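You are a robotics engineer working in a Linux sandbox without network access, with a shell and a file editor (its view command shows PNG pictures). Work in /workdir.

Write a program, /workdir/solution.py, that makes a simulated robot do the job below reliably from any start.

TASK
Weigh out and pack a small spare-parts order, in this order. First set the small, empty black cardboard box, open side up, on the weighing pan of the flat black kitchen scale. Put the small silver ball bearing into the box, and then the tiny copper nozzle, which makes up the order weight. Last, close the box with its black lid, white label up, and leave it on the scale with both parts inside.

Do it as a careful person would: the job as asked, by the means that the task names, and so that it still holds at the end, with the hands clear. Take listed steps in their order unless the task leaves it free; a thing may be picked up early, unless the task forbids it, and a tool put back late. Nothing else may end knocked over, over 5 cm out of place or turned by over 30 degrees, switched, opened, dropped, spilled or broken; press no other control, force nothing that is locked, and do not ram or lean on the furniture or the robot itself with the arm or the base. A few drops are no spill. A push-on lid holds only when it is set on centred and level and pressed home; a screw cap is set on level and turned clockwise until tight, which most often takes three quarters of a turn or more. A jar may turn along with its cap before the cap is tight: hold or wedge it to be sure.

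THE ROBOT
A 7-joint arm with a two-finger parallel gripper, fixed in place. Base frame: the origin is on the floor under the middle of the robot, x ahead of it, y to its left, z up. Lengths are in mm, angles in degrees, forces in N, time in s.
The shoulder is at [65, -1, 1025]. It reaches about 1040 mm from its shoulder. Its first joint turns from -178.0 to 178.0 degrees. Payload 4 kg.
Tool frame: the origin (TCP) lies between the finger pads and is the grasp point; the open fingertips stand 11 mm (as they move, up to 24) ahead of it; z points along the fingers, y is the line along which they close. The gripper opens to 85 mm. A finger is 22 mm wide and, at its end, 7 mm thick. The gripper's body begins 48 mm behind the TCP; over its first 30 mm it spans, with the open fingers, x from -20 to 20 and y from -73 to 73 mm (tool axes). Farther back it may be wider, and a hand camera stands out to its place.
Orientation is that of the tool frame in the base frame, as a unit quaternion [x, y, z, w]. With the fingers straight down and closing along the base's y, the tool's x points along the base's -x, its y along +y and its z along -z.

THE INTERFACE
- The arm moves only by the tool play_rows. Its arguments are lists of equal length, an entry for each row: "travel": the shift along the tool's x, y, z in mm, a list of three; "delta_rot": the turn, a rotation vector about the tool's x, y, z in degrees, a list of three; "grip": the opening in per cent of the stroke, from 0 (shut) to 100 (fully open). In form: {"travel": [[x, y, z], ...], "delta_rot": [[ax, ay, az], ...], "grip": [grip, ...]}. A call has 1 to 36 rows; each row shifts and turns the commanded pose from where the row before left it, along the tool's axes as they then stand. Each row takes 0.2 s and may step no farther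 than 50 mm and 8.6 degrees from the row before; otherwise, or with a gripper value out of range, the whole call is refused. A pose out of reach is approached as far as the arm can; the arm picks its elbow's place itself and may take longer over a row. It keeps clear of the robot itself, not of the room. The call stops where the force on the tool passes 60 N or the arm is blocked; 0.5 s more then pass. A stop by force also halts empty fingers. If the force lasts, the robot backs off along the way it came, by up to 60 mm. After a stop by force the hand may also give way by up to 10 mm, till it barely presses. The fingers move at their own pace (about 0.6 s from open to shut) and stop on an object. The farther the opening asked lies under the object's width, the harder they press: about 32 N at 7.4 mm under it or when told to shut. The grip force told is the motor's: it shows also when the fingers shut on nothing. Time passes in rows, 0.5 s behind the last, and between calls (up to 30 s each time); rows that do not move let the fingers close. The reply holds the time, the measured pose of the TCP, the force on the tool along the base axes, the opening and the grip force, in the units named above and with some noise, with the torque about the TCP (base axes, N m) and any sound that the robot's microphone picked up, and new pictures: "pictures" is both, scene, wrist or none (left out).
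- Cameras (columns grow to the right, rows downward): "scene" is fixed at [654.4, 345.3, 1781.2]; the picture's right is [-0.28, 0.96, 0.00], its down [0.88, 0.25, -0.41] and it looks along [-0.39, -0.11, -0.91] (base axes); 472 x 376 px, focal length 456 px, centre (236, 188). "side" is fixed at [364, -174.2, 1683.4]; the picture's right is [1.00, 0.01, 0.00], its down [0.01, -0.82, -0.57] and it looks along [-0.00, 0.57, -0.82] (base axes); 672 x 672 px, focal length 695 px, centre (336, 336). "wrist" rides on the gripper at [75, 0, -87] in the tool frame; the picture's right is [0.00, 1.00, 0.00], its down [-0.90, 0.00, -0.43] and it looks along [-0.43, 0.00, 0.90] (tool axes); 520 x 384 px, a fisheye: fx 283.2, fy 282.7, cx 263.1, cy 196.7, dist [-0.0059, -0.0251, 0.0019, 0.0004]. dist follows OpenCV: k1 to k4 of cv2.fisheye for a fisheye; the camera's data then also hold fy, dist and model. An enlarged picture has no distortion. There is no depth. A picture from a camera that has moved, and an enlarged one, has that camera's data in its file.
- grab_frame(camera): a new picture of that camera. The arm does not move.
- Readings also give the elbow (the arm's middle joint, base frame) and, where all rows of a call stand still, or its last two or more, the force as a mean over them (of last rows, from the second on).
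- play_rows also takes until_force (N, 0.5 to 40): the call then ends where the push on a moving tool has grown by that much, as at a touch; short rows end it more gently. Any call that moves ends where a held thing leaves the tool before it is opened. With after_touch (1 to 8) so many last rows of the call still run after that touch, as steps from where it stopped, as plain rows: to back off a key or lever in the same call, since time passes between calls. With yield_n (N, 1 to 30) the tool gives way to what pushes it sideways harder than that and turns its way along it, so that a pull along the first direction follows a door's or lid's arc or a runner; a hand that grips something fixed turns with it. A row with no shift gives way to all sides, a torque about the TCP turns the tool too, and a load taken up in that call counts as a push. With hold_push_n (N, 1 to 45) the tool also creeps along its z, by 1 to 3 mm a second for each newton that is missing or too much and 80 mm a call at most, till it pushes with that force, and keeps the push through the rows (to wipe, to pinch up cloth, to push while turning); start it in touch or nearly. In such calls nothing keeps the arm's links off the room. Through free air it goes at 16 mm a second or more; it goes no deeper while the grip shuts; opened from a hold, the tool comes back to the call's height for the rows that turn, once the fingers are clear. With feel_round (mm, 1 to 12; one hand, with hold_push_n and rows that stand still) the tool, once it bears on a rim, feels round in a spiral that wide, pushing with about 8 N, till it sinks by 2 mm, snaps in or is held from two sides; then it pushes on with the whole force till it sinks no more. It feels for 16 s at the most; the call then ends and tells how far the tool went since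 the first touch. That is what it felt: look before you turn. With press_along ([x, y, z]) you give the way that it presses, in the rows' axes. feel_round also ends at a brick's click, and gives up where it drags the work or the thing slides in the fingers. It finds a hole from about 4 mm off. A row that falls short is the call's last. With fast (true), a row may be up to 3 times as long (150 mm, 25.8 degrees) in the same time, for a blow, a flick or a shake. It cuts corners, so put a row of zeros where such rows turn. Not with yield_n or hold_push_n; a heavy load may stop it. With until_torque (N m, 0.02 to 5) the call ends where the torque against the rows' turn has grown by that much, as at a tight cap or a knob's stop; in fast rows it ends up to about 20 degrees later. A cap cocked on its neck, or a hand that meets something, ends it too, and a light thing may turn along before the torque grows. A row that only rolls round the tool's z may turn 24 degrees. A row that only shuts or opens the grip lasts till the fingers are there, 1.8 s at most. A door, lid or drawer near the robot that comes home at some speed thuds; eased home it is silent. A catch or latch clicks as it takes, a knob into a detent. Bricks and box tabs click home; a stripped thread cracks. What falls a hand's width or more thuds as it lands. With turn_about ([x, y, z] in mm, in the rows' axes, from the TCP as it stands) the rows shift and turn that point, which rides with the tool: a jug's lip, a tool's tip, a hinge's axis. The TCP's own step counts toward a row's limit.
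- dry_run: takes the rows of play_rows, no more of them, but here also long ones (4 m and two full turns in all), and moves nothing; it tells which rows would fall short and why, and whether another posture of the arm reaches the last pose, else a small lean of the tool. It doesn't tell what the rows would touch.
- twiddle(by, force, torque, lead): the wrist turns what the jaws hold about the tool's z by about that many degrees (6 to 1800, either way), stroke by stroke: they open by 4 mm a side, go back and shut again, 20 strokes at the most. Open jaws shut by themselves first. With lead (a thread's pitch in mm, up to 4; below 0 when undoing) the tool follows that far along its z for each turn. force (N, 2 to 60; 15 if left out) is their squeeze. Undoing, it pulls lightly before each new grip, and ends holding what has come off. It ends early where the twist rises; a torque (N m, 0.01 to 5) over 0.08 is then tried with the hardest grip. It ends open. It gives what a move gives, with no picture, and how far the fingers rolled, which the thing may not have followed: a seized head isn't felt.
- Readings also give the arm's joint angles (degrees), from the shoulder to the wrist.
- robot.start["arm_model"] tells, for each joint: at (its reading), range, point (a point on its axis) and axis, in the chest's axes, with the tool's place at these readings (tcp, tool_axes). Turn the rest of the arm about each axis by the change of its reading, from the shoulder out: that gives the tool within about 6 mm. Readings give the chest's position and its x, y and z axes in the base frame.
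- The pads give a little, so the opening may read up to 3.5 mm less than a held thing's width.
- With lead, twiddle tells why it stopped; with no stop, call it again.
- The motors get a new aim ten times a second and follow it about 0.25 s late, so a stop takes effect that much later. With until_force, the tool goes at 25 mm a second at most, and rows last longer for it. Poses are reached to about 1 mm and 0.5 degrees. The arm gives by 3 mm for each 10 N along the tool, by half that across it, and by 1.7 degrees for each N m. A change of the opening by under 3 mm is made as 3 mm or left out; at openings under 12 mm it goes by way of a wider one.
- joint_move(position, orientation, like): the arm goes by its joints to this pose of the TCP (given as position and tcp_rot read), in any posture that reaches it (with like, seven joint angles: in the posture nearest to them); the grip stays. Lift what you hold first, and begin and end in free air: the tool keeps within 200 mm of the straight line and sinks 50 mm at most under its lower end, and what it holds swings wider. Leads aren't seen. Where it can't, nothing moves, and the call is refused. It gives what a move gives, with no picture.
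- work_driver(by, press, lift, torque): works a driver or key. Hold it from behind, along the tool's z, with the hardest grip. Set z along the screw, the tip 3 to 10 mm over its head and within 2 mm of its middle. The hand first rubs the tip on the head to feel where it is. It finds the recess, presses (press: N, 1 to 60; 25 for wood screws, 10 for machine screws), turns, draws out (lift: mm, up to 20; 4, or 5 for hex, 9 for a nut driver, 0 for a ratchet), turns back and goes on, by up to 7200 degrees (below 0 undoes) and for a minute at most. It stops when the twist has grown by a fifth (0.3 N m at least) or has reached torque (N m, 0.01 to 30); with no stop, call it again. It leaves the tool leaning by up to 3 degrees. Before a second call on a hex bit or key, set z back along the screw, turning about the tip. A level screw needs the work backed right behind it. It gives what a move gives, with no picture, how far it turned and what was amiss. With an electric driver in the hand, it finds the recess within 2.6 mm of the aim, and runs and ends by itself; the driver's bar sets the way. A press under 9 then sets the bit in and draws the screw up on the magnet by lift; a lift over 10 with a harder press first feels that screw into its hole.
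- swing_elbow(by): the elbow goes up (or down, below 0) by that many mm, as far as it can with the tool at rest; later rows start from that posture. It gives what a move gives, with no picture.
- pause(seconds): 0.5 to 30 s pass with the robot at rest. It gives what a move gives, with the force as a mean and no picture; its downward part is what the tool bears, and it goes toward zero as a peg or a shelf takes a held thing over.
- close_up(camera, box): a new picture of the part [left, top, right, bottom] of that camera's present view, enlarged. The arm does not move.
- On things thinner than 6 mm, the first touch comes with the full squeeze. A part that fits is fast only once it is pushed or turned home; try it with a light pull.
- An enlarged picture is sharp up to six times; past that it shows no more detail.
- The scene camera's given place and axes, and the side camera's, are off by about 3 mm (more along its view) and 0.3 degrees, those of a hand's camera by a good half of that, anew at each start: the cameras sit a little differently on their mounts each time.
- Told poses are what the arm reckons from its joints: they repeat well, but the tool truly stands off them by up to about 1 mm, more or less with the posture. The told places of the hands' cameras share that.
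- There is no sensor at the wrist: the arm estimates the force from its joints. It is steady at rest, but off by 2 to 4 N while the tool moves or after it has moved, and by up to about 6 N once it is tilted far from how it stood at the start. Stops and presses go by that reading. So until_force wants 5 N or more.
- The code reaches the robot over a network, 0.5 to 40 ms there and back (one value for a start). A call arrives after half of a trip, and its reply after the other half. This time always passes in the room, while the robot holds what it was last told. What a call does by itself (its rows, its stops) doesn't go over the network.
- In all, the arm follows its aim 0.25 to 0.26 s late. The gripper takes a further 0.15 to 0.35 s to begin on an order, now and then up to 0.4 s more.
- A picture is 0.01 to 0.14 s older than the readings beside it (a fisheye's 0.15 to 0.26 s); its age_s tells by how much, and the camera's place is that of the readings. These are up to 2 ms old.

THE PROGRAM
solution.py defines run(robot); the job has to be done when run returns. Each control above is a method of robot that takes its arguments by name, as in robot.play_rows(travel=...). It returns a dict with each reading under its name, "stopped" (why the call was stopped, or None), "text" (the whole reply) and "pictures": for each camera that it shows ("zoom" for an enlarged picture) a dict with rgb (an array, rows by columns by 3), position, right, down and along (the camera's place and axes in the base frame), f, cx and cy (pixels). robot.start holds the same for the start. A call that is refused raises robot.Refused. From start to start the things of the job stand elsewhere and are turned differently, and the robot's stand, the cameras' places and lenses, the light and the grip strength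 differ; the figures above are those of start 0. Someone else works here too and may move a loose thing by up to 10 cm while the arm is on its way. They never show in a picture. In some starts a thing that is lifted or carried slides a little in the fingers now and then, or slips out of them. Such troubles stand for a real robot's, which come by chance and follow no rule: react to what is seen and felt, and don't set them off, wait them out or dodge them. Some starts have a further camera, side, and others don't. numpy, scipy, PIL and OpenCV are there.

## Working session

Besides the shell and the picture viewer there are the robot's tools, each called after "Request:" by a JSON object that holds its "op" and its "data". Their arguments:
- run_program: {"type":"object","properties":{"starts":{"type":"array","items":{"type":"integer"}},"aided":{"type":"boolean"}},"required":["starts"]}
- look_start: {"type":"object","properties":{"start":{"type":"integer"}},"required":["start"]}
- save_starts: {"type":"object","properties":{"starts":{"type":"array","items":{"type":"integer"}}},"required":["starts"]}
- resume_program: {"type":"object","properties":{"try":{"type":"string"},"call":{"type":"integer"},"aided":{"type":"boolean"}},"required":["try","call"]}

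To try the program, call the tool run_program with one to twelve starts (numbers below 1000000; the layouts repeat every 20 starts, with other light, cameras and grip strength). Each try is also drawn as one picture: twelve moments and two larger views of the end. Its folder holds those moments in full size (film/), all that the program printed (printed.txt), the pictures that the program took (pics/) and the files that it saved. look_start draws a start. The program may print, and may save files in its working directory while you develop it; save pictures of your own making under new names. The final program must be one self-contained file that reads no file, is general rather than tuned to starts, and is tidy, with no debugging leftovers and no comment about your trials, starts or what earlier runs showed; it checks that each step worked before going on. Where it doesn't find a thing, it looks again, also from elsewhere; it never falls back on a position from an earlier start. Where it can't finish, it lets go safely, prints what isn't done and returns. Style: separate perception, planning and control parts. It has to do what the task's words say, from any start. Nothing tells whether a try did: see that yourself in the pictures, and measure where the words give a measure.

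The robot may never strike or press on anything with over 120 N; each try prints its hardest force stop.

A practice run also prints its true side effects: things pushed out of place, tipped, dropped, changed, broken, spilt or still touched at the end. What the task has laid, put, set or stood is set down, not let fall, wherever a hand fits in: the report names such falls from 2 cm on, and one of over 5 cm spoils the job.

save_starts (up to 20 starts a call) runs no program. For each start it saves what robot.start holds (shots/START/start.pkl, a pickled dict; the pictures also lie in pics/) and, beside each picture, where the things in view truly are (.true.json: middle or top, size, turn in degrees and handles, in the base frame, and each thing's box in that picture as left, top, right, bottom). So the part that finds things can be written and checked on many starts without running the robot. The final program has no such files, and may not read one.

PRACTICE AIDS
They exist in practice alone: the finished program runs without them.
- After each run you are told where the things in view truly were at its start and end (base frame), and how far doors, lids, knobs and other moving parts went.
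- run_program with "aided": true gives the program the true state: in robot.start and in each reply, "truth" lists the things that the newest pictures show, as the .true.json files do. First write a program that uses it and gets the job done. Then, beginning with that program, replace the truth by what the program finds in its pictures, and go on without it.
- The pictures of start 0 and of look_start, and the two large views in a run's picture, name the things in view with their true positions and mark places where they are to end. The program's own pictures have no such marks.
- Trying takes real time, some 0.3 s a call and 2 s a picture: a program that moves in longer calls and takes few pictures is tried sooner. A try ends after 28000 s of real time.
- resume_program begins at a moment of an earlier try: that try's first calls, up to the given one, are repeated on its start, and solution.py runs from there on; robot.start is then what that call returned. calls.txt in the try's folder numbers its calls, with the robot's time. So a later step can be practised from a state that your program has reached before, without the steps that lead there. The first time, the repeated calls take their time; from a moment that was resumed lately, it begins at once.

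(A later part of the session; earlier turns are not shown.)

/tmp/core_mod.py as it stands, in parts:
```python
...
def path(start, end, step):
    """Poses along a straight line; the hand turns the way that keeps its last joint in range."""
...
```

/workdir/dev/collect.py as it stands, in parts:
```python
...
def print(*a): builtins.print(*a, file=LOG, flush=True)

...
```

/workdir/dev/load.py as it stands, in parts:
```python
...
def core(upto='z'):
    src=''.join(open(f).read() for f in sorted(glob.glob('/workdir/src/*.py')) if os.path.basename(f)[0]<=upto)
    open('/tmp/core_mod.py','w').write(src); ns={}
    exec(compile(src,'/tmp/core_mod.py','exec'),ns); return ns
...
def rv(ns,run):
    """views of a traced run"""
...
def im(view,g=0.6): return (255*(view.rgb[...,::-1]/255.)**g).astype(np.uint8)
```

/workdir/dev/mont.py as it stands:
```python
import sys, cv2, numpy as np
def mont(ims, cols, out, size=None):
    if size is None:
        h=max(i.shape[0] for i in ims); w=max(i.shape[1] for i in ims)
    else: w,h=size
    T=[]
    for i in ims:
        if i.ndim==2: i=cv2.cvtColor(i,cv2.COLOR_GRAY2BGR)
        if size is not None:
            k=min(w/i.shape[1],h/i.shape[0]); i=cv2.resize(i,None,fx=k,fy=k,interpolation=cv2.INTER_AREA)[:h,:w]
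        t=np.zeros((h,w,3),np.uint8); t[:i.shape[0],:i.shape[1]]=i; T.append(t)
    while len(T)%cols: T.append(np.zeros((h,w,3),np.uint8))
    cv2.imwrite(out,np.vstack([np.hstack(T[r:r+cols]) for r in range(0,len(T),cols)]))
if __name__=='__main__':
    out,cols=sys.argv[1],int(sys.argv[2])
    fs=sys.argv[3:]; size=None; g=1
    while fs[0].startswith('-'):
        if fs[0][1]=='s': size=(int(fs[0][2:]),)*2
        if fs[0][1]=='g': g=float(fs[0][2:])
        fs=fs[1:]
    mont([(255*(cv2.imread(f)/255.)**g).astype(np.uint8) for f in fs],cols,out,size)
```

Request:
{"op": "run_program", "data": {"starts": [512,513,514,515,516,517,518,519,520,521,503,508], "aided": true}}

```text
start 512: the program ran to its end; ended at 261 s after 215 calls; force stops 0; side effects: none; picture: runs/033_start512/film.png
truly, at the start (base frame, mm): nozzle box middle [365.0, 367.0, 887.0], turned -94.0 degrees; kitchen scale pan top [444.0, 543.0, 898.0], turned -45.0 degrees; ball bearing middle [751.0, 255.0, 883.0], turned 48.0 degrees; copper nozzle middle [542.0, 156.0, 886.0], turned 94.0 degrees; nozzle box lid middle [532.0, 224.0, 886.0], turned 47.0 degrees; kitchen scale tare button middle [409.0, 431.0, 899.0], slid to -0.0 (shut 0.0, open 2.0); kitchen scale middle [431.0, 531.0, 889.0], turned -45.0 degrees; spares case latch middle [803.0, 337.0, 965.0], slid to 0.0 (shut 0.0, open 26.0); steel parts dish middle [721.0, 531.0, 901.0], turned -45.0 degrees
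truly, at the end (base frame, mm): nozzle box middle [456.0, 546.0, 905.0], turned -110.0 degrees; kitchen scale pan top [444.0, 543.0, 898.0], turned -45.0 degrees; ball bearing middle [440.0, 540.0, 911.0], turned -103.0 degrees; copper nozzle middle [542.0, 156.0, 886.0], turned 94.0 degrees; nozzle box lid middle [532.0, 224.0, 886.0], turned 47.0 degrees; kitchen scale middle [431.0, 531.0, 889.0], turned -45.0 degrees; kitchen scale tare button middle [409.0, 431.0, 899.0], slid to -0.0 (shut 0.0, open 2.0); frame corner screw middle [352.0, 737.0, 902.0], turned to 0.0 degrees (shut 0.0, open 1440.0); frame corner middle [389.0, 744.0, 889.0], turned -45.0 degrees; steel parts dish middle [721.0, 531.0, 901.0], turned -45.0 degrees; orange test cube middle [700.0, 679.0, 890.0], turned 5.0 degrees; white test cube middle [741.0, 656.0, 890.0], turned -20.0 degrees; blue test cube middle [759.0, 615.0, 890.0], turned -45.0 degrees; glass wash jar middle [261.0, 856.0, 925.0], turned -45.0 degrees; filament dryer dial middle [512.0, 908.0, 923.0], turned to 0.0 degrees (shut 0.0, open 180.0); filament dryer cord middle [684.0, 813.0, 891.0]
truly, parts that move: kitchen scale tare button slides from 0 (shut) to 2 (open) mm: -0 at the start, -0 to -0 on the way, -0 at the end; spares case latch slides from 0 (shut) to 26 (open) mm: 0 at the start, 0 to 0 on the way, 0 at the end; spares case lid turns from 0 (shut) to 96 (open) degrees: -0 at the start, -0 to -0 on the way, -0 at the end; frame corner screw turns from 0 (shut) to 1440 (open) degrees: 0 at the start, 0 to 0 on the way, 0 at the end; filament dryer dial turns from 0 (shut) to 180 (open) degrees: 0 at the start, 0 to 0 on the way, 0 at the end; printer door turns from 0 (shut) to 100 (open) degrees: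 57.1 at the start, 57.1 to 57.1 on the way, 57.1 at the end
Trying again: the thing slipped out of the fingers.
Trying again: the fingers missed the bearing.
Trying again: the fingers missed the bearing.
Trying again: the fingers met something on the way to the bearing.
Trying again: the fingers met something on the way to the bearing.
Trying again: the fingers missed the bearing.
Trying again: the fingers missed the bearing.
Not done: the bearing is not in the box, and the box is open (the bearing was not found).

start 513: the program ran to its end; ended at 173 s after 146 calls; force stops 0; side effects: none; picture: runs/033_start513/film.png
truly, at the start (base frame, mm): nozzle box middle [579.0, 362.0, 887.0], turned -46.0 degrees; kitchen scale pan top [479.0, 508.0, 898.0], turned -45.0 degrees; ball bearing middle [687.0, 289.0, 883.0], turned -55.0 degrees; copper nozzle middle [489.0, 350.0, 886.0], turned -72.0 degrees; nozzle box lid middle [698.0, 195.0, 886.0], turned 123.0 degrees; kitchen scale tare button middle [445.0, 395.0, 899.0], slid to -0.0 (shut 0.0, open 2.0); kitchen scale middle [466.0, 495.0, 889.0], turned -45.0 degrees
truly, at the end (base frame, mm): nozzle box middle [480.0, 514.0, 905.0], turned 45.0 degrees; kitchen scale pan top [479.0, 508.0, 898.0], turned -45.0 degrees; ball bearing middle [481.0, 508.0, 903.0], turned 71.0 degrees; copper nozzle middle [487.0, 525.0, 906.0], turned -72.0 degrees; nozzle box lid middle [480.0, 513.0, 908.0], turned -135.0 degrees; kitchen scale middle [466.0, 495.0, 889.0], turned -45.0 degrees; kitchen scale tare button middle [445.0, 395.0, 899.0], slid to -0.0 (shut 0.0, open 2.0); frame corner screw middle [387.0, 702.0, 902.0], turned to 0.0 degrees (shut 0.0, open 1440.0);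 frame corner middle [425.0, 708.0, 889.0], turned -45.0 degrees; steel parts dish middle [756.0, 495.0, 901.0], turned -45.0 degrees; orange test cube middle [735.0, 644.0, 890.0], turned 5.0 degrees; white test cube middle [776.0, 621.0, 890.0], turned -20.0 degrees; blue test cube middle [795.0, 580.0, 890.0], turned -45.0 degrees; glass wash jar middle [297.0, 820.0, 925.0], turned -45.0 degrees; filament dryer dial middle [547.0, 873.0, 923.0], turned to 0.0 degrees (shut 0.0, open 180.0); spares case latch middle [839.0, 301.0, 965.0], slid to 0.0 (shut 0.0, open 26.0)
truly, parts that move: kitchen scale tare button slides from 0 (shut) to 2 (open) mm: -0 at the start, -0 to -0 on the way, -0 at the end; spares case lid turns from 0 (shut) to 96 (open) degrees: -0 at the start, -0 to -0 on the way, -0 at the end; spares case latch slides from 0 (shut) to 26 (open) mm: 0 at the start, 0 to 0 on the way, 0 at the end; frame corner screw turns from 0 (shut) to 1440 (open) degrees: 0 at the start, 0 to 0 on the way, 0 at the end; filament dryer dial turns from 0 (shut) to 180 (open) degrees: 0 at the start, 0 to 0 on the way, 0 at the end
Trying again: the thing slipped out of the fingers.
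Done: the box stands closed on the scale with the bearing and the nozzle in it.

start 514: the program ran to its end; ended at 159 s after 128 calls; force stops 0; side effects: none; picture: runs/033_start514/film.png
truly, at the start (base frame, mm): nozzle box middle [548.0, 572.0, 887.0], turned 87.0 degrees; kitchen scale pan top [409.0, 508.0, 898.0], turned -45.0 degrees; ball bearing middle [527.0, 212.0, 883.0], turned 37.0 degrees; copper nozzle middle [496.0, 275.0, 886.0], turned 168.0 degrees; nozzle box lid middle [641.0, 42.0, 886.0], turned -68.0 degrees
truly, at the end (base frame, mm): nozzle box middle [406.0, 510.0, 905.0], turned 44.0 degrees; kitchen scale pan top [409.0, 508.0, 898.0], turned -45.0 degrees; ball bearing middle [408.0, 504.0, 903.0], turned 142.0 degrees; copper nozzle middle [415.0, 521.0, 906.0], turned 165.0 degrees; nozzle box lid middle [406.0, 510.0, 908.0], turned 44.0 degrees; kitchen scale middle [396.0, 495.0, 889.0], turned -45.0 degrees; kitchen scale tare button middle [374.0, 395.0, 899.0], slid to -0.0 (shut 0.0, open 2.0); frame corner screw middle [317.0, 702.0, 902.0], turned to 0.0 degrees (shut 0.0, open 1440.0); frame corner middle [354.0, 708.0, 889.0], turned -45.0 degrees; steel parts dish middle [686.0, 495.0, 901.0], turned -45.0 degrees; orange test cube middle [664.0, 644.0, 890.0], turned 5.0 degrees; white test cube middle [705.0, 621.0, 890.0], turned -20.0 degrees; blue test cube middle [724.0, 580.0, 890.0], turned -45.0 degrees; glass wash jar middle [226.0, 820.0, 925.0], turned -45.0 degrees; spares case latch middle [768.0, 301.0, 965.0], slid to 0.0 (shut 0.0, open 26.0); filament dryer dial middle [476.0, 873.0, 923.0], turned to 0.0 degrees (shut 0.0, open 180.0)
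truly, parts that move: kitchen scale tare button slides from 0 (shut) to 2 (open) mm: -0 at the start, -0 to -0 on the way, -0 at the end; spares case latch slides from 0 (shut) to 26 (open) mm: 0 at the start, 0 to 0 on the way, 0 at the end; spares case lid turns from 0 (shut) to 96 (open) degrees: -0 at the start, -0 to -0 on the way, -0 at the end; frame corner screw turns from 0 (shut) to 1440 (open) degrees: 0 at the start, 0 to 0 on the way, 0 at the end; filament dryer dial turns from 0 (shut) to 180 (open) degrees: 0 at the start, 0 to 0 on the way, 0 at the end; printer door turns from 0 (shut) to 100 (open) degrees: 57.1 at the start, 57.1 to 57.1 on the way, 57.1 at the end
Done: the box stands closed on the scale with the bearing and the nozzle in it.

start 515: the program ran to its end; ended at 170 s after 139 calls; force stops 0; side effects: none; picture: runs/033_start515/film.png
truly, at the start (base frame, mm): nozzle box middle [441.0, 320.0, 887.0], turned -54.0 degrees; kitchen scale pan top [409.0, 508.0, 898.0], turned -45.0 degrees; ball bearing middle [568.0, 437.0, 883.0], turned 65.0 degrees; copper nozzle middle [576.0, 298.0, 886.0], turned -69.0 degrees; nozzle box lid middle [558.0, 241.0, 886.0], turned 68.0 degrees; kitchen scale tare button middle [374.0, 395.0, 899.0], slid to -0.0 (shut 0.0, open 2.0); spares case latch middle [768.0, 301.0, 965.0], slid to 0.0 (shut 0.0, open 26.0)
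truly, at the end (base frame, mm): nozzle box middle [408.0, 515.0, 905.0], turned -135.0 degrees; kitchen scale pan top [409.0, 508.0, 898.0], turned -45.0 degrees; ball bearing middle [409.0, 510.0, 903.0], turned 142.0 degrees; copper nozzle middle [416.0, 527.0, 906.0], turned -75.0 degrees; nozzle box lid middle [409.0, 514.0, 908.0], turned 45.0 degrees; kitchen scale middle [396.0, 495.0, 889.0], turned -45.0 degrees; kitchen scale tare button middle [374.0, 395.0, 899.0], slid to -0.0 (shut 0.0, open 2.0); frame corner screw middle [317.0, 702.0, 902.0], turned to 0.0 degrees (shut 0.0, open 1440.0); frame corner middle [354.0, 708.0, 889.0], turned -45.0 degrees; steel parts dish middle [686.0, 495.0, 901.0], turned -45.0 degrees; orange test cube middle [664.0, 644.0, 890.0], turned 5.0 degrees; white test cube middle [705.0, 621.0, 890.0], turned -20.0 degrees; blue test cube middle [724.0, 580.0, 890.0], turned -45.0 degrees; glass wash jar middle [226.0, 820.0, 925.0], turned -45.0 degrees; filament dryer dial middle [476.0, 873.0, 923.0], turned to 0.0 degrees (shut 0.0, open 180.0); spares case latch middle [768.0, 301.0, 965.0], slid to 0.0 (shut 0.0, open 26.0)
truly, parts that move: kitchen scale tare button slides from 0 (shut) to 2 (open) mm: -0 at the start, -0 to -0 on the way, -0 at the end; spares case latch slides from 0 (shut) to 26 (open) mm: 0 at the start, 0 to 0 on the way, 0 at the end; spares case lid turns from 0 (shut) to 96 (open) degrees: -0 at the start, -0 to -0 on the way, -0 at the end; frame corner screw turns from 0 (shut) to 1440 (open) degrees: 0 at the start, 0 to 0 on the way, 0 at the end; filament dryer dial turns from 0 (shut) to 180 (open) degrees: 0 at the start, 0 to 0 on the way, 0 at the end
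Trying again: the box has moved.
Done: the box stands closed on the scale with the bearing and the nozzle in it.

start 516: the program ran to its end; ended at 172 s after 147 calls; force stops 0; side effects: none; picture: runs/033_start516/film.png
truly, at the start (base frame, mm): nozzle box middle [553.0, 392.0, 887.0], turned 161.0 degrees; kitchen scale pan top [373.0, 472.0, 898.0], turned -45.0 degrees; ball bearing middle [597.0, 340.0, 883.0], turned -130.0 degrees; copper nozzle middle [503.0, 146.0, 886.0], turned 160.0 degrees; nozzle box lid middle [264.0, 320.0, 886.0], turned 1.0 degrees; kitchen scale tare button middle [339.0, 360.0, 899.0], slid to -0.0 (shut 0.0, open 2.0); kitchen scale middle [360.0, 460.0, 889.0], turned -45.0 degrees; frame corner screw middle [281.0, 666.0, 902.0], turned to 0.0 degrees (shut 0.0, open 1440.0); frame corner middle [319.0, 673.0, 889.0], turned -45.0 degrees
truly, at the end (base frame, mm): nozzle box middle [373.0, 475.0, 905.0], turned -135.0 degrees; kitchen scale pan top [373.0, 472.0, 898.0], turned -45.0 degrees; ball bearing middle [375.0, 469.0, 903.0], turned -18.0 degrees; nozzle box lid middle [373.0, 475.0, 908.0], turned 45.0 degrees; kitchen scale middle [360.0, 460.0, 889.0], turned -45.0 degrees; kitchen scale tare button middle [339.0, 360.0, 899.0], slid to -0.0 (shut 0.0, open 2.0); frame corner screw middle [281.0, 666.0, 902.0], turned to 0.0 degrees (shut 0.0, open 1440.0); frame corner middle [319.0, 673.0, 889.0], turned -45.0 degrees; steel parts dish middle [650.0, 460.0, 901.0], turned -45.0 degrees; orange test cube middle [629.0, 608.0, 890.0], turned 5.0 degrees; white test cube middle [670.0, 586.0, 890.0], turned -20.0 degrees; blue test cube middle [689.0, 545.0, 890.0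], turned -45.0 degrees; glass wash jar middle [191.0, 785.0, 925.0], turned -45.0 degrees; spares case latch middle [733.0, 266.0, 965.0], slid to 0.0 (shut 0.0, open 26.0); filament dryer dial middle [441.0, 837.0, 923.0], turned to 0.0 degrees (shut 0.0, open 180.0); filament dryer cord middle [613.0, 743.0, 891.0]
truly, parts that move: kitchen scale tare button slides from 0 (shut) to 2 (open) mm: -0 at the start, -0 to -0 on the way, -0 at the end; frame corner screw turns from 0 (shut) to 1440 (open) degrees: 0 at the start, 0 to 0 on the way, 0 at the end; spares case latch slides from 0 (shut) to 26 (open) mm: 0 at the start, 0 to 0 on the way, 0 at the end; spares case lid turns from 0 (shut) to 96 (open) degrees: -0 at the start, -0 to -0 on the way, -0 at the end; filament dryer dial turns from 0 (shut) to 180 (open) degrees: 0 at the start, 0 to 0 on the way, 0 at the end
Trying again: the thing slipped out of the fingers.
Done: the box stands closed on the scale with the bearing and the nozzle in it.

start 517: the program ran to its end; ended at 158 s after 130 calls; force stops 0; side effects: none; picture: runs/033_start517/film.png
truly, at the start (base frame, mm): nozzle box middle [533.0, 393.0, 887.0], turned -21.0 degrees; kitchen scale pan top [444.0, 543.0, 898.0], turned -45.0 degrees; ball bearing middle [467.0, 376.0, 883.0], turned 96.0 degrees; copper nozzle middle [623.0, 227.0, 886.0], turned -137.0 degrees; nozzle box lid middle [598.0, 180.0, 886.0], turned 40.0 degrees; kitchen scale tare button middle [409.0, 431.0, 899.0], slid to -0.0 (shut 0.0, open 2.0); kitchen scale middle [431.0, 531.0, 889.0], turned -45.0 degrees
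truly, at the end (base frame, mm): nozzle box middle [443.0, 549.0, 905.0], turned 44.0 degrees; kitchen scale pan top [444.0, 543.0, 898.0], turned -45.0 degrees; ball bearing middle [445.0, 542.0, 903.0], turned -177.0 degrees; copper nozzle middle [453.0, 558.0, 906.0], turned -137.0 degrees; nozzle box lid middle [443.0, 549.0, 908.0], turned 44.0 degrees; kitchen scale middle [431.0, 531.0, 889.0], turned -45.0 degrees; kitchen scale tare button middle [409.0, 431.0, 899.0], slid to -0.0 (shut 0.0, open 2.0); frame corner screw middle [352.0, 737.0, 902.0], turned to 0.0 degrees (shut 0.0, open 1440.0); frame corner middle [389.0, 744.0, 889.0], turned -45.0 degrees; steel parts dish middle [721.0, 531.0, 901.0], turned -45.0 degrees; orange test cube middle [700.0, 679.0, 890.0], turned 5.0 degrees; white test cube middle [741.0, 656.0, 890.0], turned -20.0 degrees; blue test cube middle [759.0, 615.0, 890.0], turned -45.0 degrees; glass wash jar middle [261.0, 856.0, 925.0], turned -45.0 degrees; filament dryer dial middle [512.0, 908.0, 923.0], turned to 0.0 degrees (shut 0.0, open 180.0); spares case latch middle [803.0, 337.0, 965.0], slid to 0.0 (shut 0.0, open 26.0)
truly, parts that move: kitchen scale tare button slides from 0 (shut) to 2 (open) mm: -0 at the start, -0 to -0 on the way, -0 at the end; spares case latch slides from 0 (shut) to 26 (open) mm: 0 at the start, 0 to 0 on the way, 0 at the end; spares case lid turns from 0 (shut) to 96 (open) degrees: -0 at the start, -0 to -0 on the way, -0 at the end; frame corner screw turns from 0 (shut) to 1440 (open) degrees: 0 at the start, 0 to 0 on the way, 0 at the end; filament dryer dial turns from 0 (shut) to 180 (open) degrees: 0 at the start, 0 to 0 on the way, 0 at the end
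Done: the box stands closed on the scale with the bearing and the nozzle in it.

start 518: the program ran to its end; ended at 162 s after 131 calls; force stops 0; side effects: none; picture: runs/033_start518/film.png
truly, at the start (base frame, mm): nozzle box middle [569.0, 561.0, 887.0], turned -65.0 degrees; kitchen scale pan top [409.0, 508.0, 898.0], turned -45.0 degrees; ball bearing middle [644.0, 396.0, 883.0], turned 56.0 degrees; copper nozzle middle [595.0, 207.0, 886.0], turned 66.0 degrees; nozzle box lid middle [588.0, 120.0, 886.0], turned -46.0 degrees
truly, at the end (base frame, mm): nozzle box middle [407.0, 515.0, 905.0], turned 45.0 degrees; kitchen scale pan top [409.0, 508.0, 898.0], turned -45.0 degrees; ball bearing middle [408.0, 508.0, 903.0], turned 129.0 degrees; copper nozzle middle [414.0, 525.0, 906.0], turned 104.0 degrees; nozzle box lid middle [408.0, 515.0, 908.0], turned 45.0 degrees; kitchen scale middle [396.0, 495.0, 889.0], turned -45.0 degrees; kitchen scale tare button middle [374.0, 395.0, 899.0], slid to -0.0 (shut 0.0, open 2.0); frame corner screw middle [317.0, 702.0, 902.0], turned to 0.0 degrees (shut 0.0, open 1440.0); frame corner middle [354.0, 708.0, 889.0], turned -45.0 degrees; steel parts dish middle [686.0, 495.0, 901.0], turned -45.0 degrees; orange test cube middle [664.0, 644.0, 890.0], turned 5.0 degrees; white test cube middle [705.0, 621.0, 890.0], turned -20.0 degrees; blue test cube middle [724.0, 580.0, 890.0], turned -45.0 degrees; glass wash jar middle [226.0, 820.0, 925.0], turned -45.0 degrees; filament dryer dial middle [476.0, 873.0, 923.0], turned to 0.0 degrees (shut 0.0, open 180.0); spares case latch middle [768.0, 301.0, 965.0], slid to 0.0 (shut 0.0, open 26.0)
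truly, parts that move: kitchen scale tare button slides from 0 (shut) to 2 (open) mm: -0 at the start, -0 to -0 on the way, -0 at the end; spares case latch slides from 0 (shut) to 26 (open) mm: 0 at the start, 0 to 0 on the way, 0 at the end; spares case lid turns from 0 (shut) to 96 (open) degrees: -0 at the start, -0 to -0 on the way, -0 at the end; frame corner screw turns from 0 (shut) to 1440 (open) degrees: 0 at the start, 0 to 0 on the way, 0 at the end; printer door turns from 0 (shut) to 100 (open) degrees: 57.1 at the start, 57.1 to 57.1 on the way, 57.1 at the end; filament dryer dial turns from 0 (shut) to 180 (open) degrees: 0 at the start, 0 to 0 on the way, 0 at the end
Done: the box stands closed on the scale with the bearing and the nozzle in it.

start 519: the program ran to its end; ended at 173 s after 142 calls; force stops 0; side effects: none; picture: runs/033_start519/film.png
truly, at the start (base frame, mm): nozzle box middle [599.0, 322.0, 887.0], turned 25.0 degrees; kitchen scale pan top [444.0, 473.0, 898.0], turned -45.0 degrees; ball bearing middle [661.0, 111.0, 883.0], turned 81.0 degrees; copper nozzle middle [577.0, 122.0, 886.0], turned -52.0 degrees; nozzle box lid middle [445.0, 189.0, 886.0], turned -38.0 degrees
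truly, at the end (base frame, mm): nozzle box middle [443.0, 480.0, 905.0], turned 45.0 degrees; kitchen scale pan top [444.0, 473.0, 898.0], turned -45.0 degrees; ball bearing middle [444.0, 474.0, 903.0], turned -161.0 degrees; copper nozzle middle [453.0, 489.0, 906.0], turned -12.0 degrees; nozzle box lid middle [443.0, 480.0, 908.0], turned 45.0 degrees; kitchen scale middle [431.0, 460.0, 889.0], turned -45.0 degrees; kitchen scale tare button middle [409.0, 360.0, 899.0], slid to -0.0 (shut 0.0, open 2.0); frame corner screw middle [352.0, 666.0, 902.0], turned to 0.0 degrees (shut 0.0, open 1440.0); frame corner middle [390.0, 673.0, 889.0], turned -45.0 degrees; steel parts dish middle [721.0, 460.0, 901.0], turned -45.0 degrees; orange test cube middle [700.0, 608.0, 890.0], turned 5.0 degrees; white test cube middle [741.0, 586.0, 890.0], turned -20.0 degrees; blue test cube middle [759.0, 545.0, 890.0], turned -45.0 degrees; glass wash jar middle [261.0, 785.0, 925.0], turned -45.0 degrees; filament dryer dial middle [512.0, 837.0, 923.0], turned to 0.0 degrees (shut 0.0, open 180.0); spares case latch middle [803.0, 266.0, 965.0], slid to 0.0 (shut 0.0, open 26.0)
truly, parts that move: kitchen scale tare button slides from 0 (shut) to 2 (open) mm: -0 at the start, -0 to -0 on the way, -0 at the end; spares case latch slides from 0 (shut) to 26 (open) mm: 0 at the start, 0 to 0 on the way, 0 at the end; spares case lid turns from 0 (shut) to 96 (open) degrees: -0 at the start, -0 to -0 on the way, -0 at the end; frame corner screw turns from 0 (shut) to 1440 (open) degrees: 0 at the start, 0 to 0 on the way, 0 at the end; filament dryer dial turns from 0 (shut) to 180 (open) degrees: 0 at the start, 0 to 0 on the way, 0 at the end; printer door turns from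 0 (shut) to 100 (open) degrees: 57.1 at the start, 57.1 to 57.1 on the way, 57.1 at the end
Trying again: the thing slipped out of the fingers.
Done: the box stands closed on the scale with the bearing and the nozzle in it.

start 520: the program ran to its end; ended at 182 s after 153 calls; force stops 0; side effects: none; picture: runs/033_start520/film.png
truly, at the start (base frame, mm): nozzle box middle [331.0, 342.0, 887.0], turned -33.0 degrees; kitchen scale pan top [409.0, 508.0, 898.0], turned -45.0 degrees; ball bearing middle [581.0, 101.0, 883.0], turned -64.0 degrees; copper nozzle middle [605.0, 152.0, 886.0], turned -85.0 degrees; nozzle box lid middle [536.0, 200.0, 886.0], turned 132.0 degrees; kitchen scale tare button middle [374.0, 395.0, 899.0], slid to -0.0 (shut 0.0, open 2.0); kitchen scale middle [396.0, 495.0, 889.0], turned -45.0 degrees
truly, at the end (base frame, mm): nozzle box middle [406.0, 511.0, 905.0], turned 45.0 degrees; kitchen scale pan top [409.0, 508.0, 898.0], turned -45.0 degrees; ball bearing middle [407.0, 506.0, 903.0], turned 55.0 degrees; copper nozzle middle [415.0, 522.0, 906.0], turned -72.0 degrees; nozzle box lid middle [407.0, 510.0, 908.0], turned -135.0 degrees; kitchen scale middle [396.0, 495.0, 889.0], turned -45.0 degrees; kitchen scale tare button middle [374.0, 395.0, 899.0], slid to -0.0 (shut 0.0, open 2.0); frame corner screw middle [317.0, 702.0, 902.0], turned to 0.0 degrees (shut 0.0, open 1440.0); frame corner middle [354.0, 708.0, 889.0], turned -45.0 degrees; steel parts dish middle [686.0, 495.0, 901.0], turned -45.0 degrees; orange test cube middle [664.0, 644.0, 890.0], turned 5.0 degrees; white test cube middle [705.0, 621.0, 890.0], turned -20.0 degrees; blue test cube middle [724.0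, 580.0, 890.0], turned -45.0 degrees; glass wash jar middle [226.0, 820.0, 925.0], turned -45.0 degrees; filament dryer dial middle [476.0, 873.0, 923.0], turned to 0.0 degrees (shut 0.0, open 180.0); spares case latch middle [768.0, 301.0, 965.0], slid to 0.0 (shut 0.0, open 26.0)
truly, parts that move: kitchen scale tare button slides from 0 (shut) to 2 (open) mm: -0 at the start, -0 to -0 on the way, -0 at the end; spares case latch slides from 0 (shut) to 26 (open) mm: 0 at the start, 0 to 0 on the way, 0 at the end; spares case lid turns from 0 (shut) to 96 (open) degrees: -0 at the start, -0 to -0 on the way, -0 at the end; frame corner screw turns from 0 (shut) to 1440 (open) degrees: 0 at the start, 0 to 0 on the way, 0 at the end; filament dryer dial turns from 0 (shut) to 180 (open) degrees: 0 at the start, 0 to 0 on the way, 0 at the end
Trying again: the thing slipped out of the fingers.
Done: the box stands closed on the scale with the bearing and the nozzle in it.

start 521: the program ran to its end; ended at 150 s after 128 calls; force stops 0; side effects: none; picture: runs/033_start521/film.png
truly, at the start (base frame, mm): nozzle box middle [477.0, 169.0, 887.0], turned -19.0 degrees; kitchen scale pan top [444.0, 473.0, 898.0], turned -45.0 degrees; ball bearing middle [622.0, 144.0, 883.0], turned -8.0 degrees; copper nozzle middle [550.0, 231.0, 886.0], turned -136.0 degrees; nozzle box lid middle [369.0, 276.0, 886.0], turned 32.0 degrees; kitchen scale tare button middle [409.0, 360.0, 899.0], slid to -0.0 (shut 0.0, open 2.0); kitchen scale middle [431.0, 460.0, 889.0], turned -45.0 degrees
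truly, at the end (base frame, mm): nozzle box middle [444.0, 480.0, 905.0], turned 45.0 degrees; kitchen scale pan top [444.0, 473.0, 898.0], turned -45.0 degrees; ball bearing middle [446.0, 473.0, 903.0], turned 110.0 degrees; copper nozzle middle [452.0, 489.0, 906.0], turned -133.0 degrees; nozzle box lid middle [445.0, 480.0, 908.0], turned 45.0 degrees; kitchen scale middle [431.0, 460.0, 889.0], turned -45.0 degrees; kitchen scale tare button middle [409.0, 360.0, 899.0], slid to -0.0 (shut 0.0, open 2.0); frame corner screw middle [352.0, 666.0, 902.0], turned to 0.0 degrees (shut 0.0, open 1440.0); frame corner middle [390.0, 673.0, 889.0], turned -45.0 degrees; steel parts dish middle [721.0, 460.0, 901.0], turned -45.0 degrees; orange test cube middle [700.0, 608.0, 890.0], turned 5.0 degrees; white test cube middle [741.0, 586.0, 890.0], turned -20.0 degrees; blue test cube middle [759.0, 545.0, 890.0], turned -45.0 degrees; glass wash jar middle [261.0, 785.0, 925.0], turned -45.0 degrees; filament dryer dial middle [512.0, 837.0, 923.0], turned to 0.0 degrees (shut 0.0, open 180.0); spares case latch middle [803.0, 266.0, 965.0], slid to 0.0 (shut 0.0, open 26.0)
truly, parts that move: kitchen scale tare button slides from 0 (shut) to 2 (open) mm: -0 at the start, -0 to -0 on the way, -0 at the end; spares case latch slides from 0 (shut) to 26 (open) mm: 0 at the start, 0 to 0 on the way, 0 at the end; spares case lid turns from 0 (shut) to 96 (open) degrees: -0 at the start, -0 to -0 on the way, -0 at the end; frame corner screw turns from 0 (shut) to 1440 (open) degrees: 0 at the start, 0 to 0 on the way, 0 at the end; filament dryer dial turns from 0 (shut) to 180 (open) degrees: 0 at the start, 0 to 0 on the way, 0 at the end
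Done: the box stands closed on the scale with the bearing and the nozzle in it.

start 503: the program ran to its end; ended at 151 s after 127 calls; force stops 0; side effects: none; picture: runs/033_start503/film.png
truly, at the start (base frame, mm): nozzle box middle [486.0, 372.0, 887.0], turned 155.0 degrees; kitchen scale pan top [444.0, 543.0, 898.0], turned -45.0 degrees; ball bearing middle [515.0, 310.0, 883.0], turned -47.0 degrees; copper nozzle middle [558.0, 501.0, 886.0], turned -29.0 degrees; nozzle box lid middle [616.0, 256.0, 886.0], turned 81.0 degrees; kitchen scale tare button middle [409.0, 431.0, 899.0], slid to -0.0 (shut 0.0, open 2.0); kitchen scale middle [431.0, 531.0, 889.0], turned -45.0 degrees
truly, at the end (base frame, mm): nozzle box middle [438.0, 545.0, 905.0], turned -135.0 degrees; kitchen scale pan top [444.0, 543.0, 898.0], turned -45.0 degrees; ball bearing middle [440.0, 542.0, 903.0], turned 57.0 degrees; copper nozzle middle [447.0, 558.0, 906.0], turned -39.0 degrees; nozzle box lid middle [439.0, 546.0, 908.0], turned 45.0 degrees; kitchen scale middle [431.0, 531.0, 889.0], turned -45.0 degrees; kitchen scale tare button middle [409.0, 431.0, 899.0], slid to -0.0 (shut 0.0, open 2.0); frame corner screw middle [352.0, 737.0, 902.0], turned to 0.0 degrees (shut 0.0, open 1440.0); frame corner middle [389.0, 744.0, 889.0], turned -45.0 degrees; steel parts dish middle [721.0, 531.0, 901.0], turned -45.0 degrees; orange test cube middle [700.0, 679.0, 890.0], turned 5.0 degrees; white test cube middle [741.0, 656.0, 890.0], turned -20.0 degrees; blue test cube middle [759.0, 615.0, 890.0], turned -45.0 degrees; glass wash jar middle [261.0, 856.0, 925.0], turned -45.0 degrees; filament dryer dial middle [512.0, 908.0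, 923.0], turned to 0.0 degrees (shut 0.0, open 180.0); spares case latch middle [803.0, 337.0, 965.0], slid to 0.0 (shut 0.0, open 26.0)
truly, parts that move: kitchen scale tare button slides from 0 (shut) to 2 (open) mm: -0 at the start, -0 to -0 on the way, -0 at the end; spares case lid turns from 0 (shut) to 96 (open) degrees: -0 at the start, -0 to -0 on the way, -0 at the end; spares case latch slides from 0 (shut) to 26 (open) mm: 0 at the start, 0 to 0 on the way, 0 at the end; frame corner screw turns from 0 (shut) to 1440 (open) degrees: 0 at the start, 0 to 0 on the way, 0 at the end; filament dryer dial turns from 0 (shut) to 180 (open) degrees: 0 at the start, 0 to 0 on the way, 0 at the end
Done: the box stands closed on the scale with the bearing and the nozzle in it.

start 508: the program ran to its end; ended at 178 s after 148 calls; force stops 0; side effects: none; picture: runs/033_start508/film.png
truly, at the start (base frame, mm): nozzle box middle [497.0, 91.0, 887.0], turned -137.0 degrees; kitchen scale pan top [373.0, 472.0, 898.0], turned -45.0 degrees; ball bearing middle [542.0, 253.0, 883.0], turned 99.0 degrees; copper nozzle middle [568.0, 160.0, 886.0], turned 166.0 degrees; nozzle box lid middle [709.0, 127.0, 886.0], turned 150.0 degrees; kitchen scale tare button middle [339.0, 360.0, 899.0], slid to -0.0 (shut 0.0, open 2.0)
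truly, at the end (base frame, mm): nozzle box middle [373.0, 476.0, 905.0], turned -135.0 degrees; kitchen scale pan top [373.0, 473.0, 898.0], turned -45.0 degrees; ball bearing middle [374.0, 471.0, 903.0], turned -109.0 degrees; copper nozzle middle [381.0, 488.0, 906.0], turned -167.0 degrees; nozzle box lid middle [373.0, 476.0, 908.0], turned -135.0 degrees; kitchen scale middle [360.0, 460.0, 889.0], turned -45.0 degrees; kitchen scale tare button middle [339.0, 360.0, 899.0], slid to -0.0 (shut 0.0, open 2.0); frame corner screw middle [281.0, 666.0, 902.0], turned to 0.0 degrees (shut 0.0, open 1440.0); frame corner middle [319.0, 673.0, 889.0], turned -45.0 degrees; steel parts dish middle [650.0, 460.0, 901.0], turned -45.0 degrees; orange test cube middle [629.0, 608.0, 890.0], turned 5.0 degrees; white test cube middle [670.0, 586.0, 890.0], turned -20.0 degrees; blue test cube middle [689.0, 545.0, 890.0], turned -45.0 degrees; glass wash jar middle [191.0, 785.0, 925.0], turned -45.0 degrees; spares case latch middle [733.0, 266.0, 965.0], slid to 0.0 (shut 0.0, open 26.0); filament dryer dial middle [441.0, 837.0, 923.0], turned to 0.0 degrees (shut 0.0, open 180.0)
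truly, parts that move: kitchen scale tare button slides from 0 (shut) to 2 (open) mm: -0 at the start, -0 to -0 on the way, -0 at the end; spares case latch slides from 0 (shut) to 26 (open) mm: 0 at the start, 0 to 0 on the way, 0 at the end; spares case lid turns from 0 (shut) to 96 (open) degrees: -0 at the start, -0 to -0 on the way, -0 at the end; frame corner screw turns from 0 (shut) to 1440 (open) degrees: 0 at the start, 0 to 0 on the way, 0 at the end; printer door turns from 0 (shut) to 100 (open) degrees: 57.1 at the start, 57.1 to 57.1 on the way, 57.1 at the end; filament dryer dial turns from 0 (shut) to 180 (open) degrees: 0 at the start, 0 to 0 on the way, 0 at the end
Trying again: the thing slipped out of the fingers.
Done: the box stands closed on the scale with the bearing and the nozzle in it.
```

```bash
cd /workdir; L=runs/033_start512/log.txt; n=$(grep -n -m1 "^pick( bearing" $L | cut -d: -f1); sed -n "$((n+1)),$((n+14))p" $L | cut -c1-170; echo ...; grep -n "^pick( bearing\|^locate( bearing\|^plan_grip(bearing" $L | sed 's/arr(.*) ->/->/' | cut -c1-190
cat > /tmp/m.py <<'E'
import sys,re; sys.path.insert(0,'/workdir/dev')
from load import *
ns=core(); V=rv(ns,'033_start512')
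ids=[int(x) for x in re.findall(r'^contents\( V(\d+)',open('/workdir/runs/033_start512/log.txt').read(),re.M)]
print(ids); ids=[ids[1],ids[2],ids[3],ids[-1]]
cv2.imwrite('/workdir/v/m.png',np.hstack([cv2.resize(im(V[i]),(380,380)) for i in ids]))
E
python3 /tmp/m.py
```

```text
plan_drop(bearing grip[-6.6 -1.8 27.3 y15.0 t9.0]w22.0 [442.2 545.2 896.9 y45.1 t0.0] ()) -> [439.0 544.1 931.7 y135.1 t0.0] 0.0s TRUE [751.0, 255.0, 884.0] y48.0 t0 foot
   #57 play_ n4 [744.1 253.4 947.6 y14.9 t8.8] w22.0/24.8 F[0.3, -0.2, -0.2] j3=-8.5 j4=23.5 t71.9  
plan_detour([750.5 255.5 920.9] [488.2 499.3 920.9]  arr(551, 551)) -> [671.8 328.7 920.9] 0.0s
   #58 play_ n5 [665.0 327.1 947.4 y15.0 t9.0] w22.0/25.1 F[0.9, -0.1, 0.6] j3=-8.1 j4=44.8 t73.7  
   #59 play_ n18 [489.0 497.5 948.4 y135.0 t0.1] w22.0/25.2 F[1.3, -0.8, 0.5] j3=-30.4 j4=36.6 t77.8  
confirm( box V23 [442.2 545.2 897.6 y45.1 t0.0] 30) -> [442.6 545.0 897.4 y45.0 t0.0] 0.2s TRUE [444.0, 545.0, 905.0] y-135.0 t0 foot898.0
contents( V23) -> {} 0.0s
bring_to_box( plan) -> True 0.4s TRUE [444.0, 545.0, 905.0] y-135.0 t0 foot898.0
plan_drop(bearing grip[-6.6 -1.8 27.3 y15.0 t9.0]w22.0 [442.6 545.0 897.4 y45.0 t0.0] ()) -> [439.5 543.9 932.3 y135.0 t0.0] 0.0s TRUE [488.0, 499.0, 924.0] y169.0 t9 foo
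   #61 play_ n4 [438.7 543.4 950.3 y135.0 t0.1] w14.4/0.0 F[0.6, 0.9, 1.5] j3=-29.7 j4=33.5 t79.5 stopped in row 4: the held thing left the tool; th 
   #62 play_ n1 [438.8 543.4 950.3 y135.0 t0.1] w27.6/0.0 F[0.7, 0.6, 1.3] j3=-29.7 j4=33.5 t80.6  
   #63 play_ n4 [438.3 543.5 992.1 y135.0 t0.1] w27.6/0.0 F[-1.1, 0.4, 3.6] j3=-29.1 j4=24.2 t81.9  
let_go() -> None 0.0s
   #64 play_ n15 [424.6 520.4 1029.0 y55.1 t25.3] w85.2/0.1 F[-0.3, -1.8, -0.2] j3=-16.8 j4=76.8 t85.5  
...
74:locate( bearing) -> ([750.7 255.0 881.1 y0.0 t0.4],V19) 1.4s TRUE [751.0, 255.0, 883.0] y48.0 t0 foot880.0
75:plan_grip(bearing [750.7 255.0 881.1 y0.0 t0.0] -> grip[-6.6 -1.8 27.3 y15.0 t9.0]w22.0 0.1s TRUE [751.0, 255.0, 883.0] y48.0 t0 foot880.0
85:pick( bearing) -> None 1.7s TRUE [751.0, 255.0, 884.0] y48.0 t0 foot880.0
109:locate( bearing) -> ([432.2 549.3 906.6 y8.2 t38.5],V27) 0.4s TRUE [435.0, 548.0, 910.0] y-121.0 t39 foot899.0
110:plan_grip(bearing [433.9 547.9 899.8 y-39.1 t0.0] -> grip[0.0 6.0 31.8 y90.0 t0.0]w22.0 0.1s TRUE [435.0, 548.0, 910.0] y-121.0 t39 foot899.0
116:pick( bearing) RAISED Setback the fingers missed the bearing TRUE [436.0, 547.0, 911.0] y-123.0 t55 foot899.0
129:locate( bearing) -> ([432.6 548.8 908.3 y16.8 t54.3],V32) 0.3s TRUE [436.0, 547.0, 911.0] y-123.0 t55 foot899.0
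130:plan_grip(bearing [434.8 547.1 899.4 y-38.4 t0.0] -> grip[0.0 0.0 31.8 y90.0 t0.0]w22.0 0.1s TRUE [436.0, 547.0, 911.0] y-123.0 t55 foot899.0
138:pick( bearing) RAISED Setback the fingers missed the bearing TRUE [437.0, 546.0, 911.0] y-122.0 t54 foot899.0
151:locate( bearing) -> ([434.0 547.3 908.0 y16.2 t54.1],V37) 0.3s TRUE [437.0, 546.0, 911.0] y-122.0 t54 foot899.0
152:plan_grip(bearing [436.2 545.6 899.1 y-37.5 t0.0] -> grip[6.0 -0.0 31.8 y180.0 t0.0]w22.0 0.1s TRUE [437.0, 546.0, 911.0] y-122.0 t54 foot899.0
159:pick( bearing) RAISED Setback the fingers met something on the way to the bearing TRUE [438.0, 546.0, 911.0] y-123.0 t54 foot899.0
172:locate( bearing) -> ([434.5 548.2 908.3 y15.6 t53.7],V42) 0.3s TRUE [438.0, 546.0, 911.0] y-123.0 t54 foot899.0
173:plan_grip(bearing [436.7 546.5 899.5 y-38.5 t0.0] -> grip[0.0 0.0 31.8 y120.0 t0.0]w22.0 0.1s TRUE [438.0, 546.0, 911.0] y-123.0 t54 foot899.0
178:pick( bearing) RAISED Setback the fingers met something on the way to the bearing TRUE [438.0, 546.0, 911.0] y-123.0 t54 foot899.0
191:locate( bearing) -> ([434.5 548.3 908.3 y15.0 t53.3],V47) 0.3s TRUE [438.0, 546.0, 911.0] y-124.0 t54 foot899.0
192:plan_grip(bearing [436.7 546.5 899.5 y-39.1 t0.0] -> grip[1.6 -5.8 31.8 y105.0 t0.0]w22.0 0.1s TRUE [438.0, 546.0, 911.0] y-124.0 t54 foot899.0
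198:pick( bearing) RAISED Setback the fingers missed the bearing TRUE [439.0, 544.0, 911.0] y-116.0 t66 foot898.0
228:locate( bearing) -> ([435.2 546.0 909.8 y26.0 t66.2],V59) 5.1s TRUE [439.0, 544.0, 911.0] y-116.0 t66 foot898.0
229:plan_grip(bearing [438.0 544.5 899.7 y-29.1 t0.0] -> grip[-3.0 5.2 31.8 y120.0 t0.0]w22.0 0.1s TRUE [439.0, 544.0, 911.0] y-116.0 t66 foot898.0
237:pick( bearing) RAISED Setback the fingers missed the bearing TRUE [440.0, 540.0, 911.0] y-103.0 t90 foot898.0
299:locate( bearing) RAISED GiveUp the bearing was not found TRUE [440.0, 540.0, 911.0] y-103.0 t90 foot898.0
300:pick( bearing) RAISED GiveUp the bearing was not found TRUE [440.0, 540.0, 911.0] y-103.0 t90 foot898.0
[18, 23, 26, 31, 36, 41, 46, 51, 63]
```

View /workdir/v/m.png

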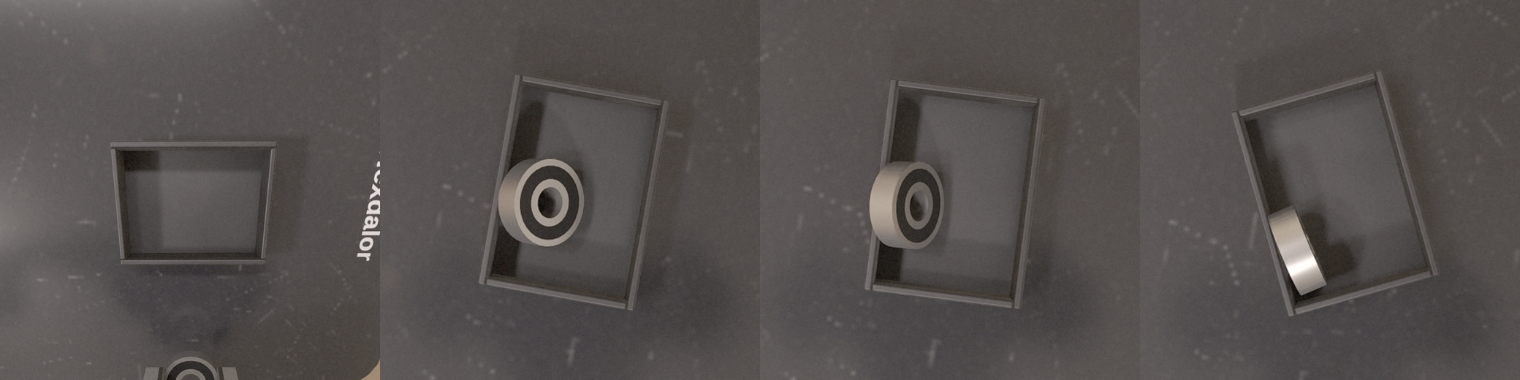

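```bash
cd /workdir; sed -n 1,194p src/c_find.py | grep -n "def \|^class" ; grep -n "def spot_bearing" -A16 src/c_find.py; grep -n "def is_lying" -A22 src/c_find.py;  sed -n 1,52p src/b_view.py
```

```text
7:def measure_bench(views):
19:    def likeness(z):
27:def neutral(view, bench):
33:def best_of(sightings, least=-np.inf):
38:def distinct(sightings, gap, count=4):
47:def peaks(scores, plane, k, gap, count=3):
58:def sweep(view, layers, size, pattern, support, half, k, yaws, gap=20):
68:    def means(layer, top):
71:        def mean(*bounds):
85:def bands(x0, x1, y0, y1, start, end, trim=0.0):
91:def bounds_of(size):
95:def spot_scale(view, bench, support, half):
97:    def pattern(slab, grey, red):
110:def spot_box(view, bench, support, half):
112:    def pattern(black, wood):
121:def spot_rim(view, bench, support, half):
123:    def pattern(shade):
135:def spot_lid(view, bench, support, half):
137:    def pattern(blue):
148:def spot_bearing(view, bench, support, half):
165:def copper_patches(view, bench, support, half):
186:def spot_nozzle(view, bench, support, half):
190:def is_lying(view, bench, nozzle):
148:def spot_bearing(view, bench, support, half):
149-    """Two bright steel rings with a dark seal between them."""
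150-    k = 2.0
151-    grey = cv2.GaussianBlur(view.grey, (0, 0), max(0.3, 0.4 * view.resolution(support.p) / k))
152-    grey = view.on_plane(grey, support @ level(0, 0, BEARING[2]), half, k)
153-    unseen, grey = np.float32(np.isnan(grey)), np.nan_to_num(grey)
154-    radius = np.hypot(*np.mgrid[-12 * k:12 * k + 1, -12 * k:12 * k + 1]) / k
155-    face = (radius > BORE) & (radius < BEARING[0] / 2 - 0.3)
156-    weight = face / face.sum()
157-    rings = np.clip(abs(radius - np.mean(SEAL)) - np.ptp(SEAL) / 2, -0.7, 0.7)
158-    rings -= (rings * weight).sum()
159-    rings /= np.sqrt((rings ** 2 * weight).sum())
160-    spread = cv2.filter2D(grey ** 2, -1, weight) - cv2.filter2D(grey, -1, weight) ** 2
161-    scores = cv2.filter2D(grey, -1, rings * weight) / np.sqrt(spread.clip(0) + 0.1 ** 2)
162-    return peaks(np.where(cv2.filter2D(unseen, -1, weight) < 0.01, scores, 0), support, k, BEARING[0] / 2)
163-
164-
190:def is_lying(view, bench, nozzle):
191-    """Whether the nozzle, seen from straight above, is on its side."""
192-    return any(length > 1.35 * breadth for _, length, breadth in copper_patches(view, bench, nozzle, 12))
193-
194-
195-def fit_box(view, guess):
196-    """Fits the rim, whose two edges are easily taken for one another.
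197-
198-    So the fit is also tried up to a wall's width aside, and scores less if it strays from the guess's height.
199-    """
200-    edges = pieces(outline(BOX, BOX[2]), 0) + pieces(outline(BOX, BOX[2], WALL), 0)
201-    tilt = 3 if guess.tilt > 5 else 0
202-
203-    def best_from(poses):
204-        fits = [fit_edges(view, edges, pose, (2, 2, 1.5, tilt, tilt, 3), (1.0, 0.6, 0.4)) for pose in poses]
205-        return best_of(Sighting(np.tanh(steps / 0.15).mean() - 0.02 * min(abs(pose.p[2] - guess.p[2]), 4), pose)
206-                       for pose, steps in fits)
207-
208-    first = best_from([guess @ level(0, 0, 0, yaw) for yaw in (-3, 0, 3)]).pose
209-    rim = first(BOX[2] * UP)
210-    again = first.shifted(view.slid(rim, guess(BOX[2] * UP)[2]) - rim)
211-    shifts = np.linspace(-WALL, WALL, 5)
212-    return best_from([first] + [again @ level(x, y, 0) for x in shifts for y in shifts])


# ----------------------------------------------------------------------------- perception

class View:
    """An enlarged (pinhole) picture of the hand camera, and the pose that it was taken from."""

    def __init__(self, picture, tool, mount):
        self.tool, self.camera = tool, tool @ mount
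        self.f, self.centre = picture["f"], np.array([picture["cx"], picture["cy"]])
        self.rgb = picture["rgb"].astype(np.float32)
        self.grey = np.log(self.rgb.mean(2) + 8)
        red, green, blue = cv2.split(np.log(cv2.GaussianBlur(self.rgb, (0, 0), 0.8) + 8))
        self.warm, self.red = red - blue, red - green

    def project(self, points):
        q = self.camera.inverse()(points)
        return self.centre + self.f * q[..., :2] / np.maximum(q[..., 2:], 1.0)

    def resolution(self, point):
        """Pixels per mm at a point."""
        return self.f / max(self.camera.inverse()(point)[2], 1.0)

    def slid(self, point, z):
        """The point at a height that shows at the same place in the picture as another."""
        ray = point - self.camera.p
        return self.camera.p + ray * (z - self.camera.p[2]) / ray[2]

    def middle(self, z):
        """The point at a height that shows in the middle of the picture."""
        return self.slid(self.camera([*(np.array(self.grey.shape[::-1]) / 2 - self.centre), self.f]), z)

    def on_plane(self, layer, plane, half, k):
        """A layer of the picture laid onto a plane, k pixels per mm; NaN where it is unseen."""
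        n = round(half * k)
        seen = self.camera.inverse() @ plane
        lens = np.array([[self.f, 0, self.centre[0]], [0, self.f, self.centre[1]], [0, 0, 1]])
        H = lens @ np.column_stack([seen.R[:, :2] / k, seen([-n / k, -n / k, 0])])
        return cv2.warpPerspective(layer, H, (2 * n + 1,) * 2, borderValue=np.nan,
                                   flags=cv2.INTER_LINEAR | cv2.WARP_INVERSE_MAP)


def pieces(corners, sign, length=9.0, closed=True):
    """Cuts a line into short edges (a, b, sign); sign is +1 if its left is brighter, 0 if unknown."""
    ends = list(corners) + list(corners[:1]) * closed
    edges = []
    for a, b in zip(ends, ends[1:]):
        cuts = np.linspace(a, b, 1 + max(1, round(np.linalg.norm(b - a) / length)))
        edges += [(p, q, sign) for p, q in zip(cuts, cuts[1:])]
    return edges
```

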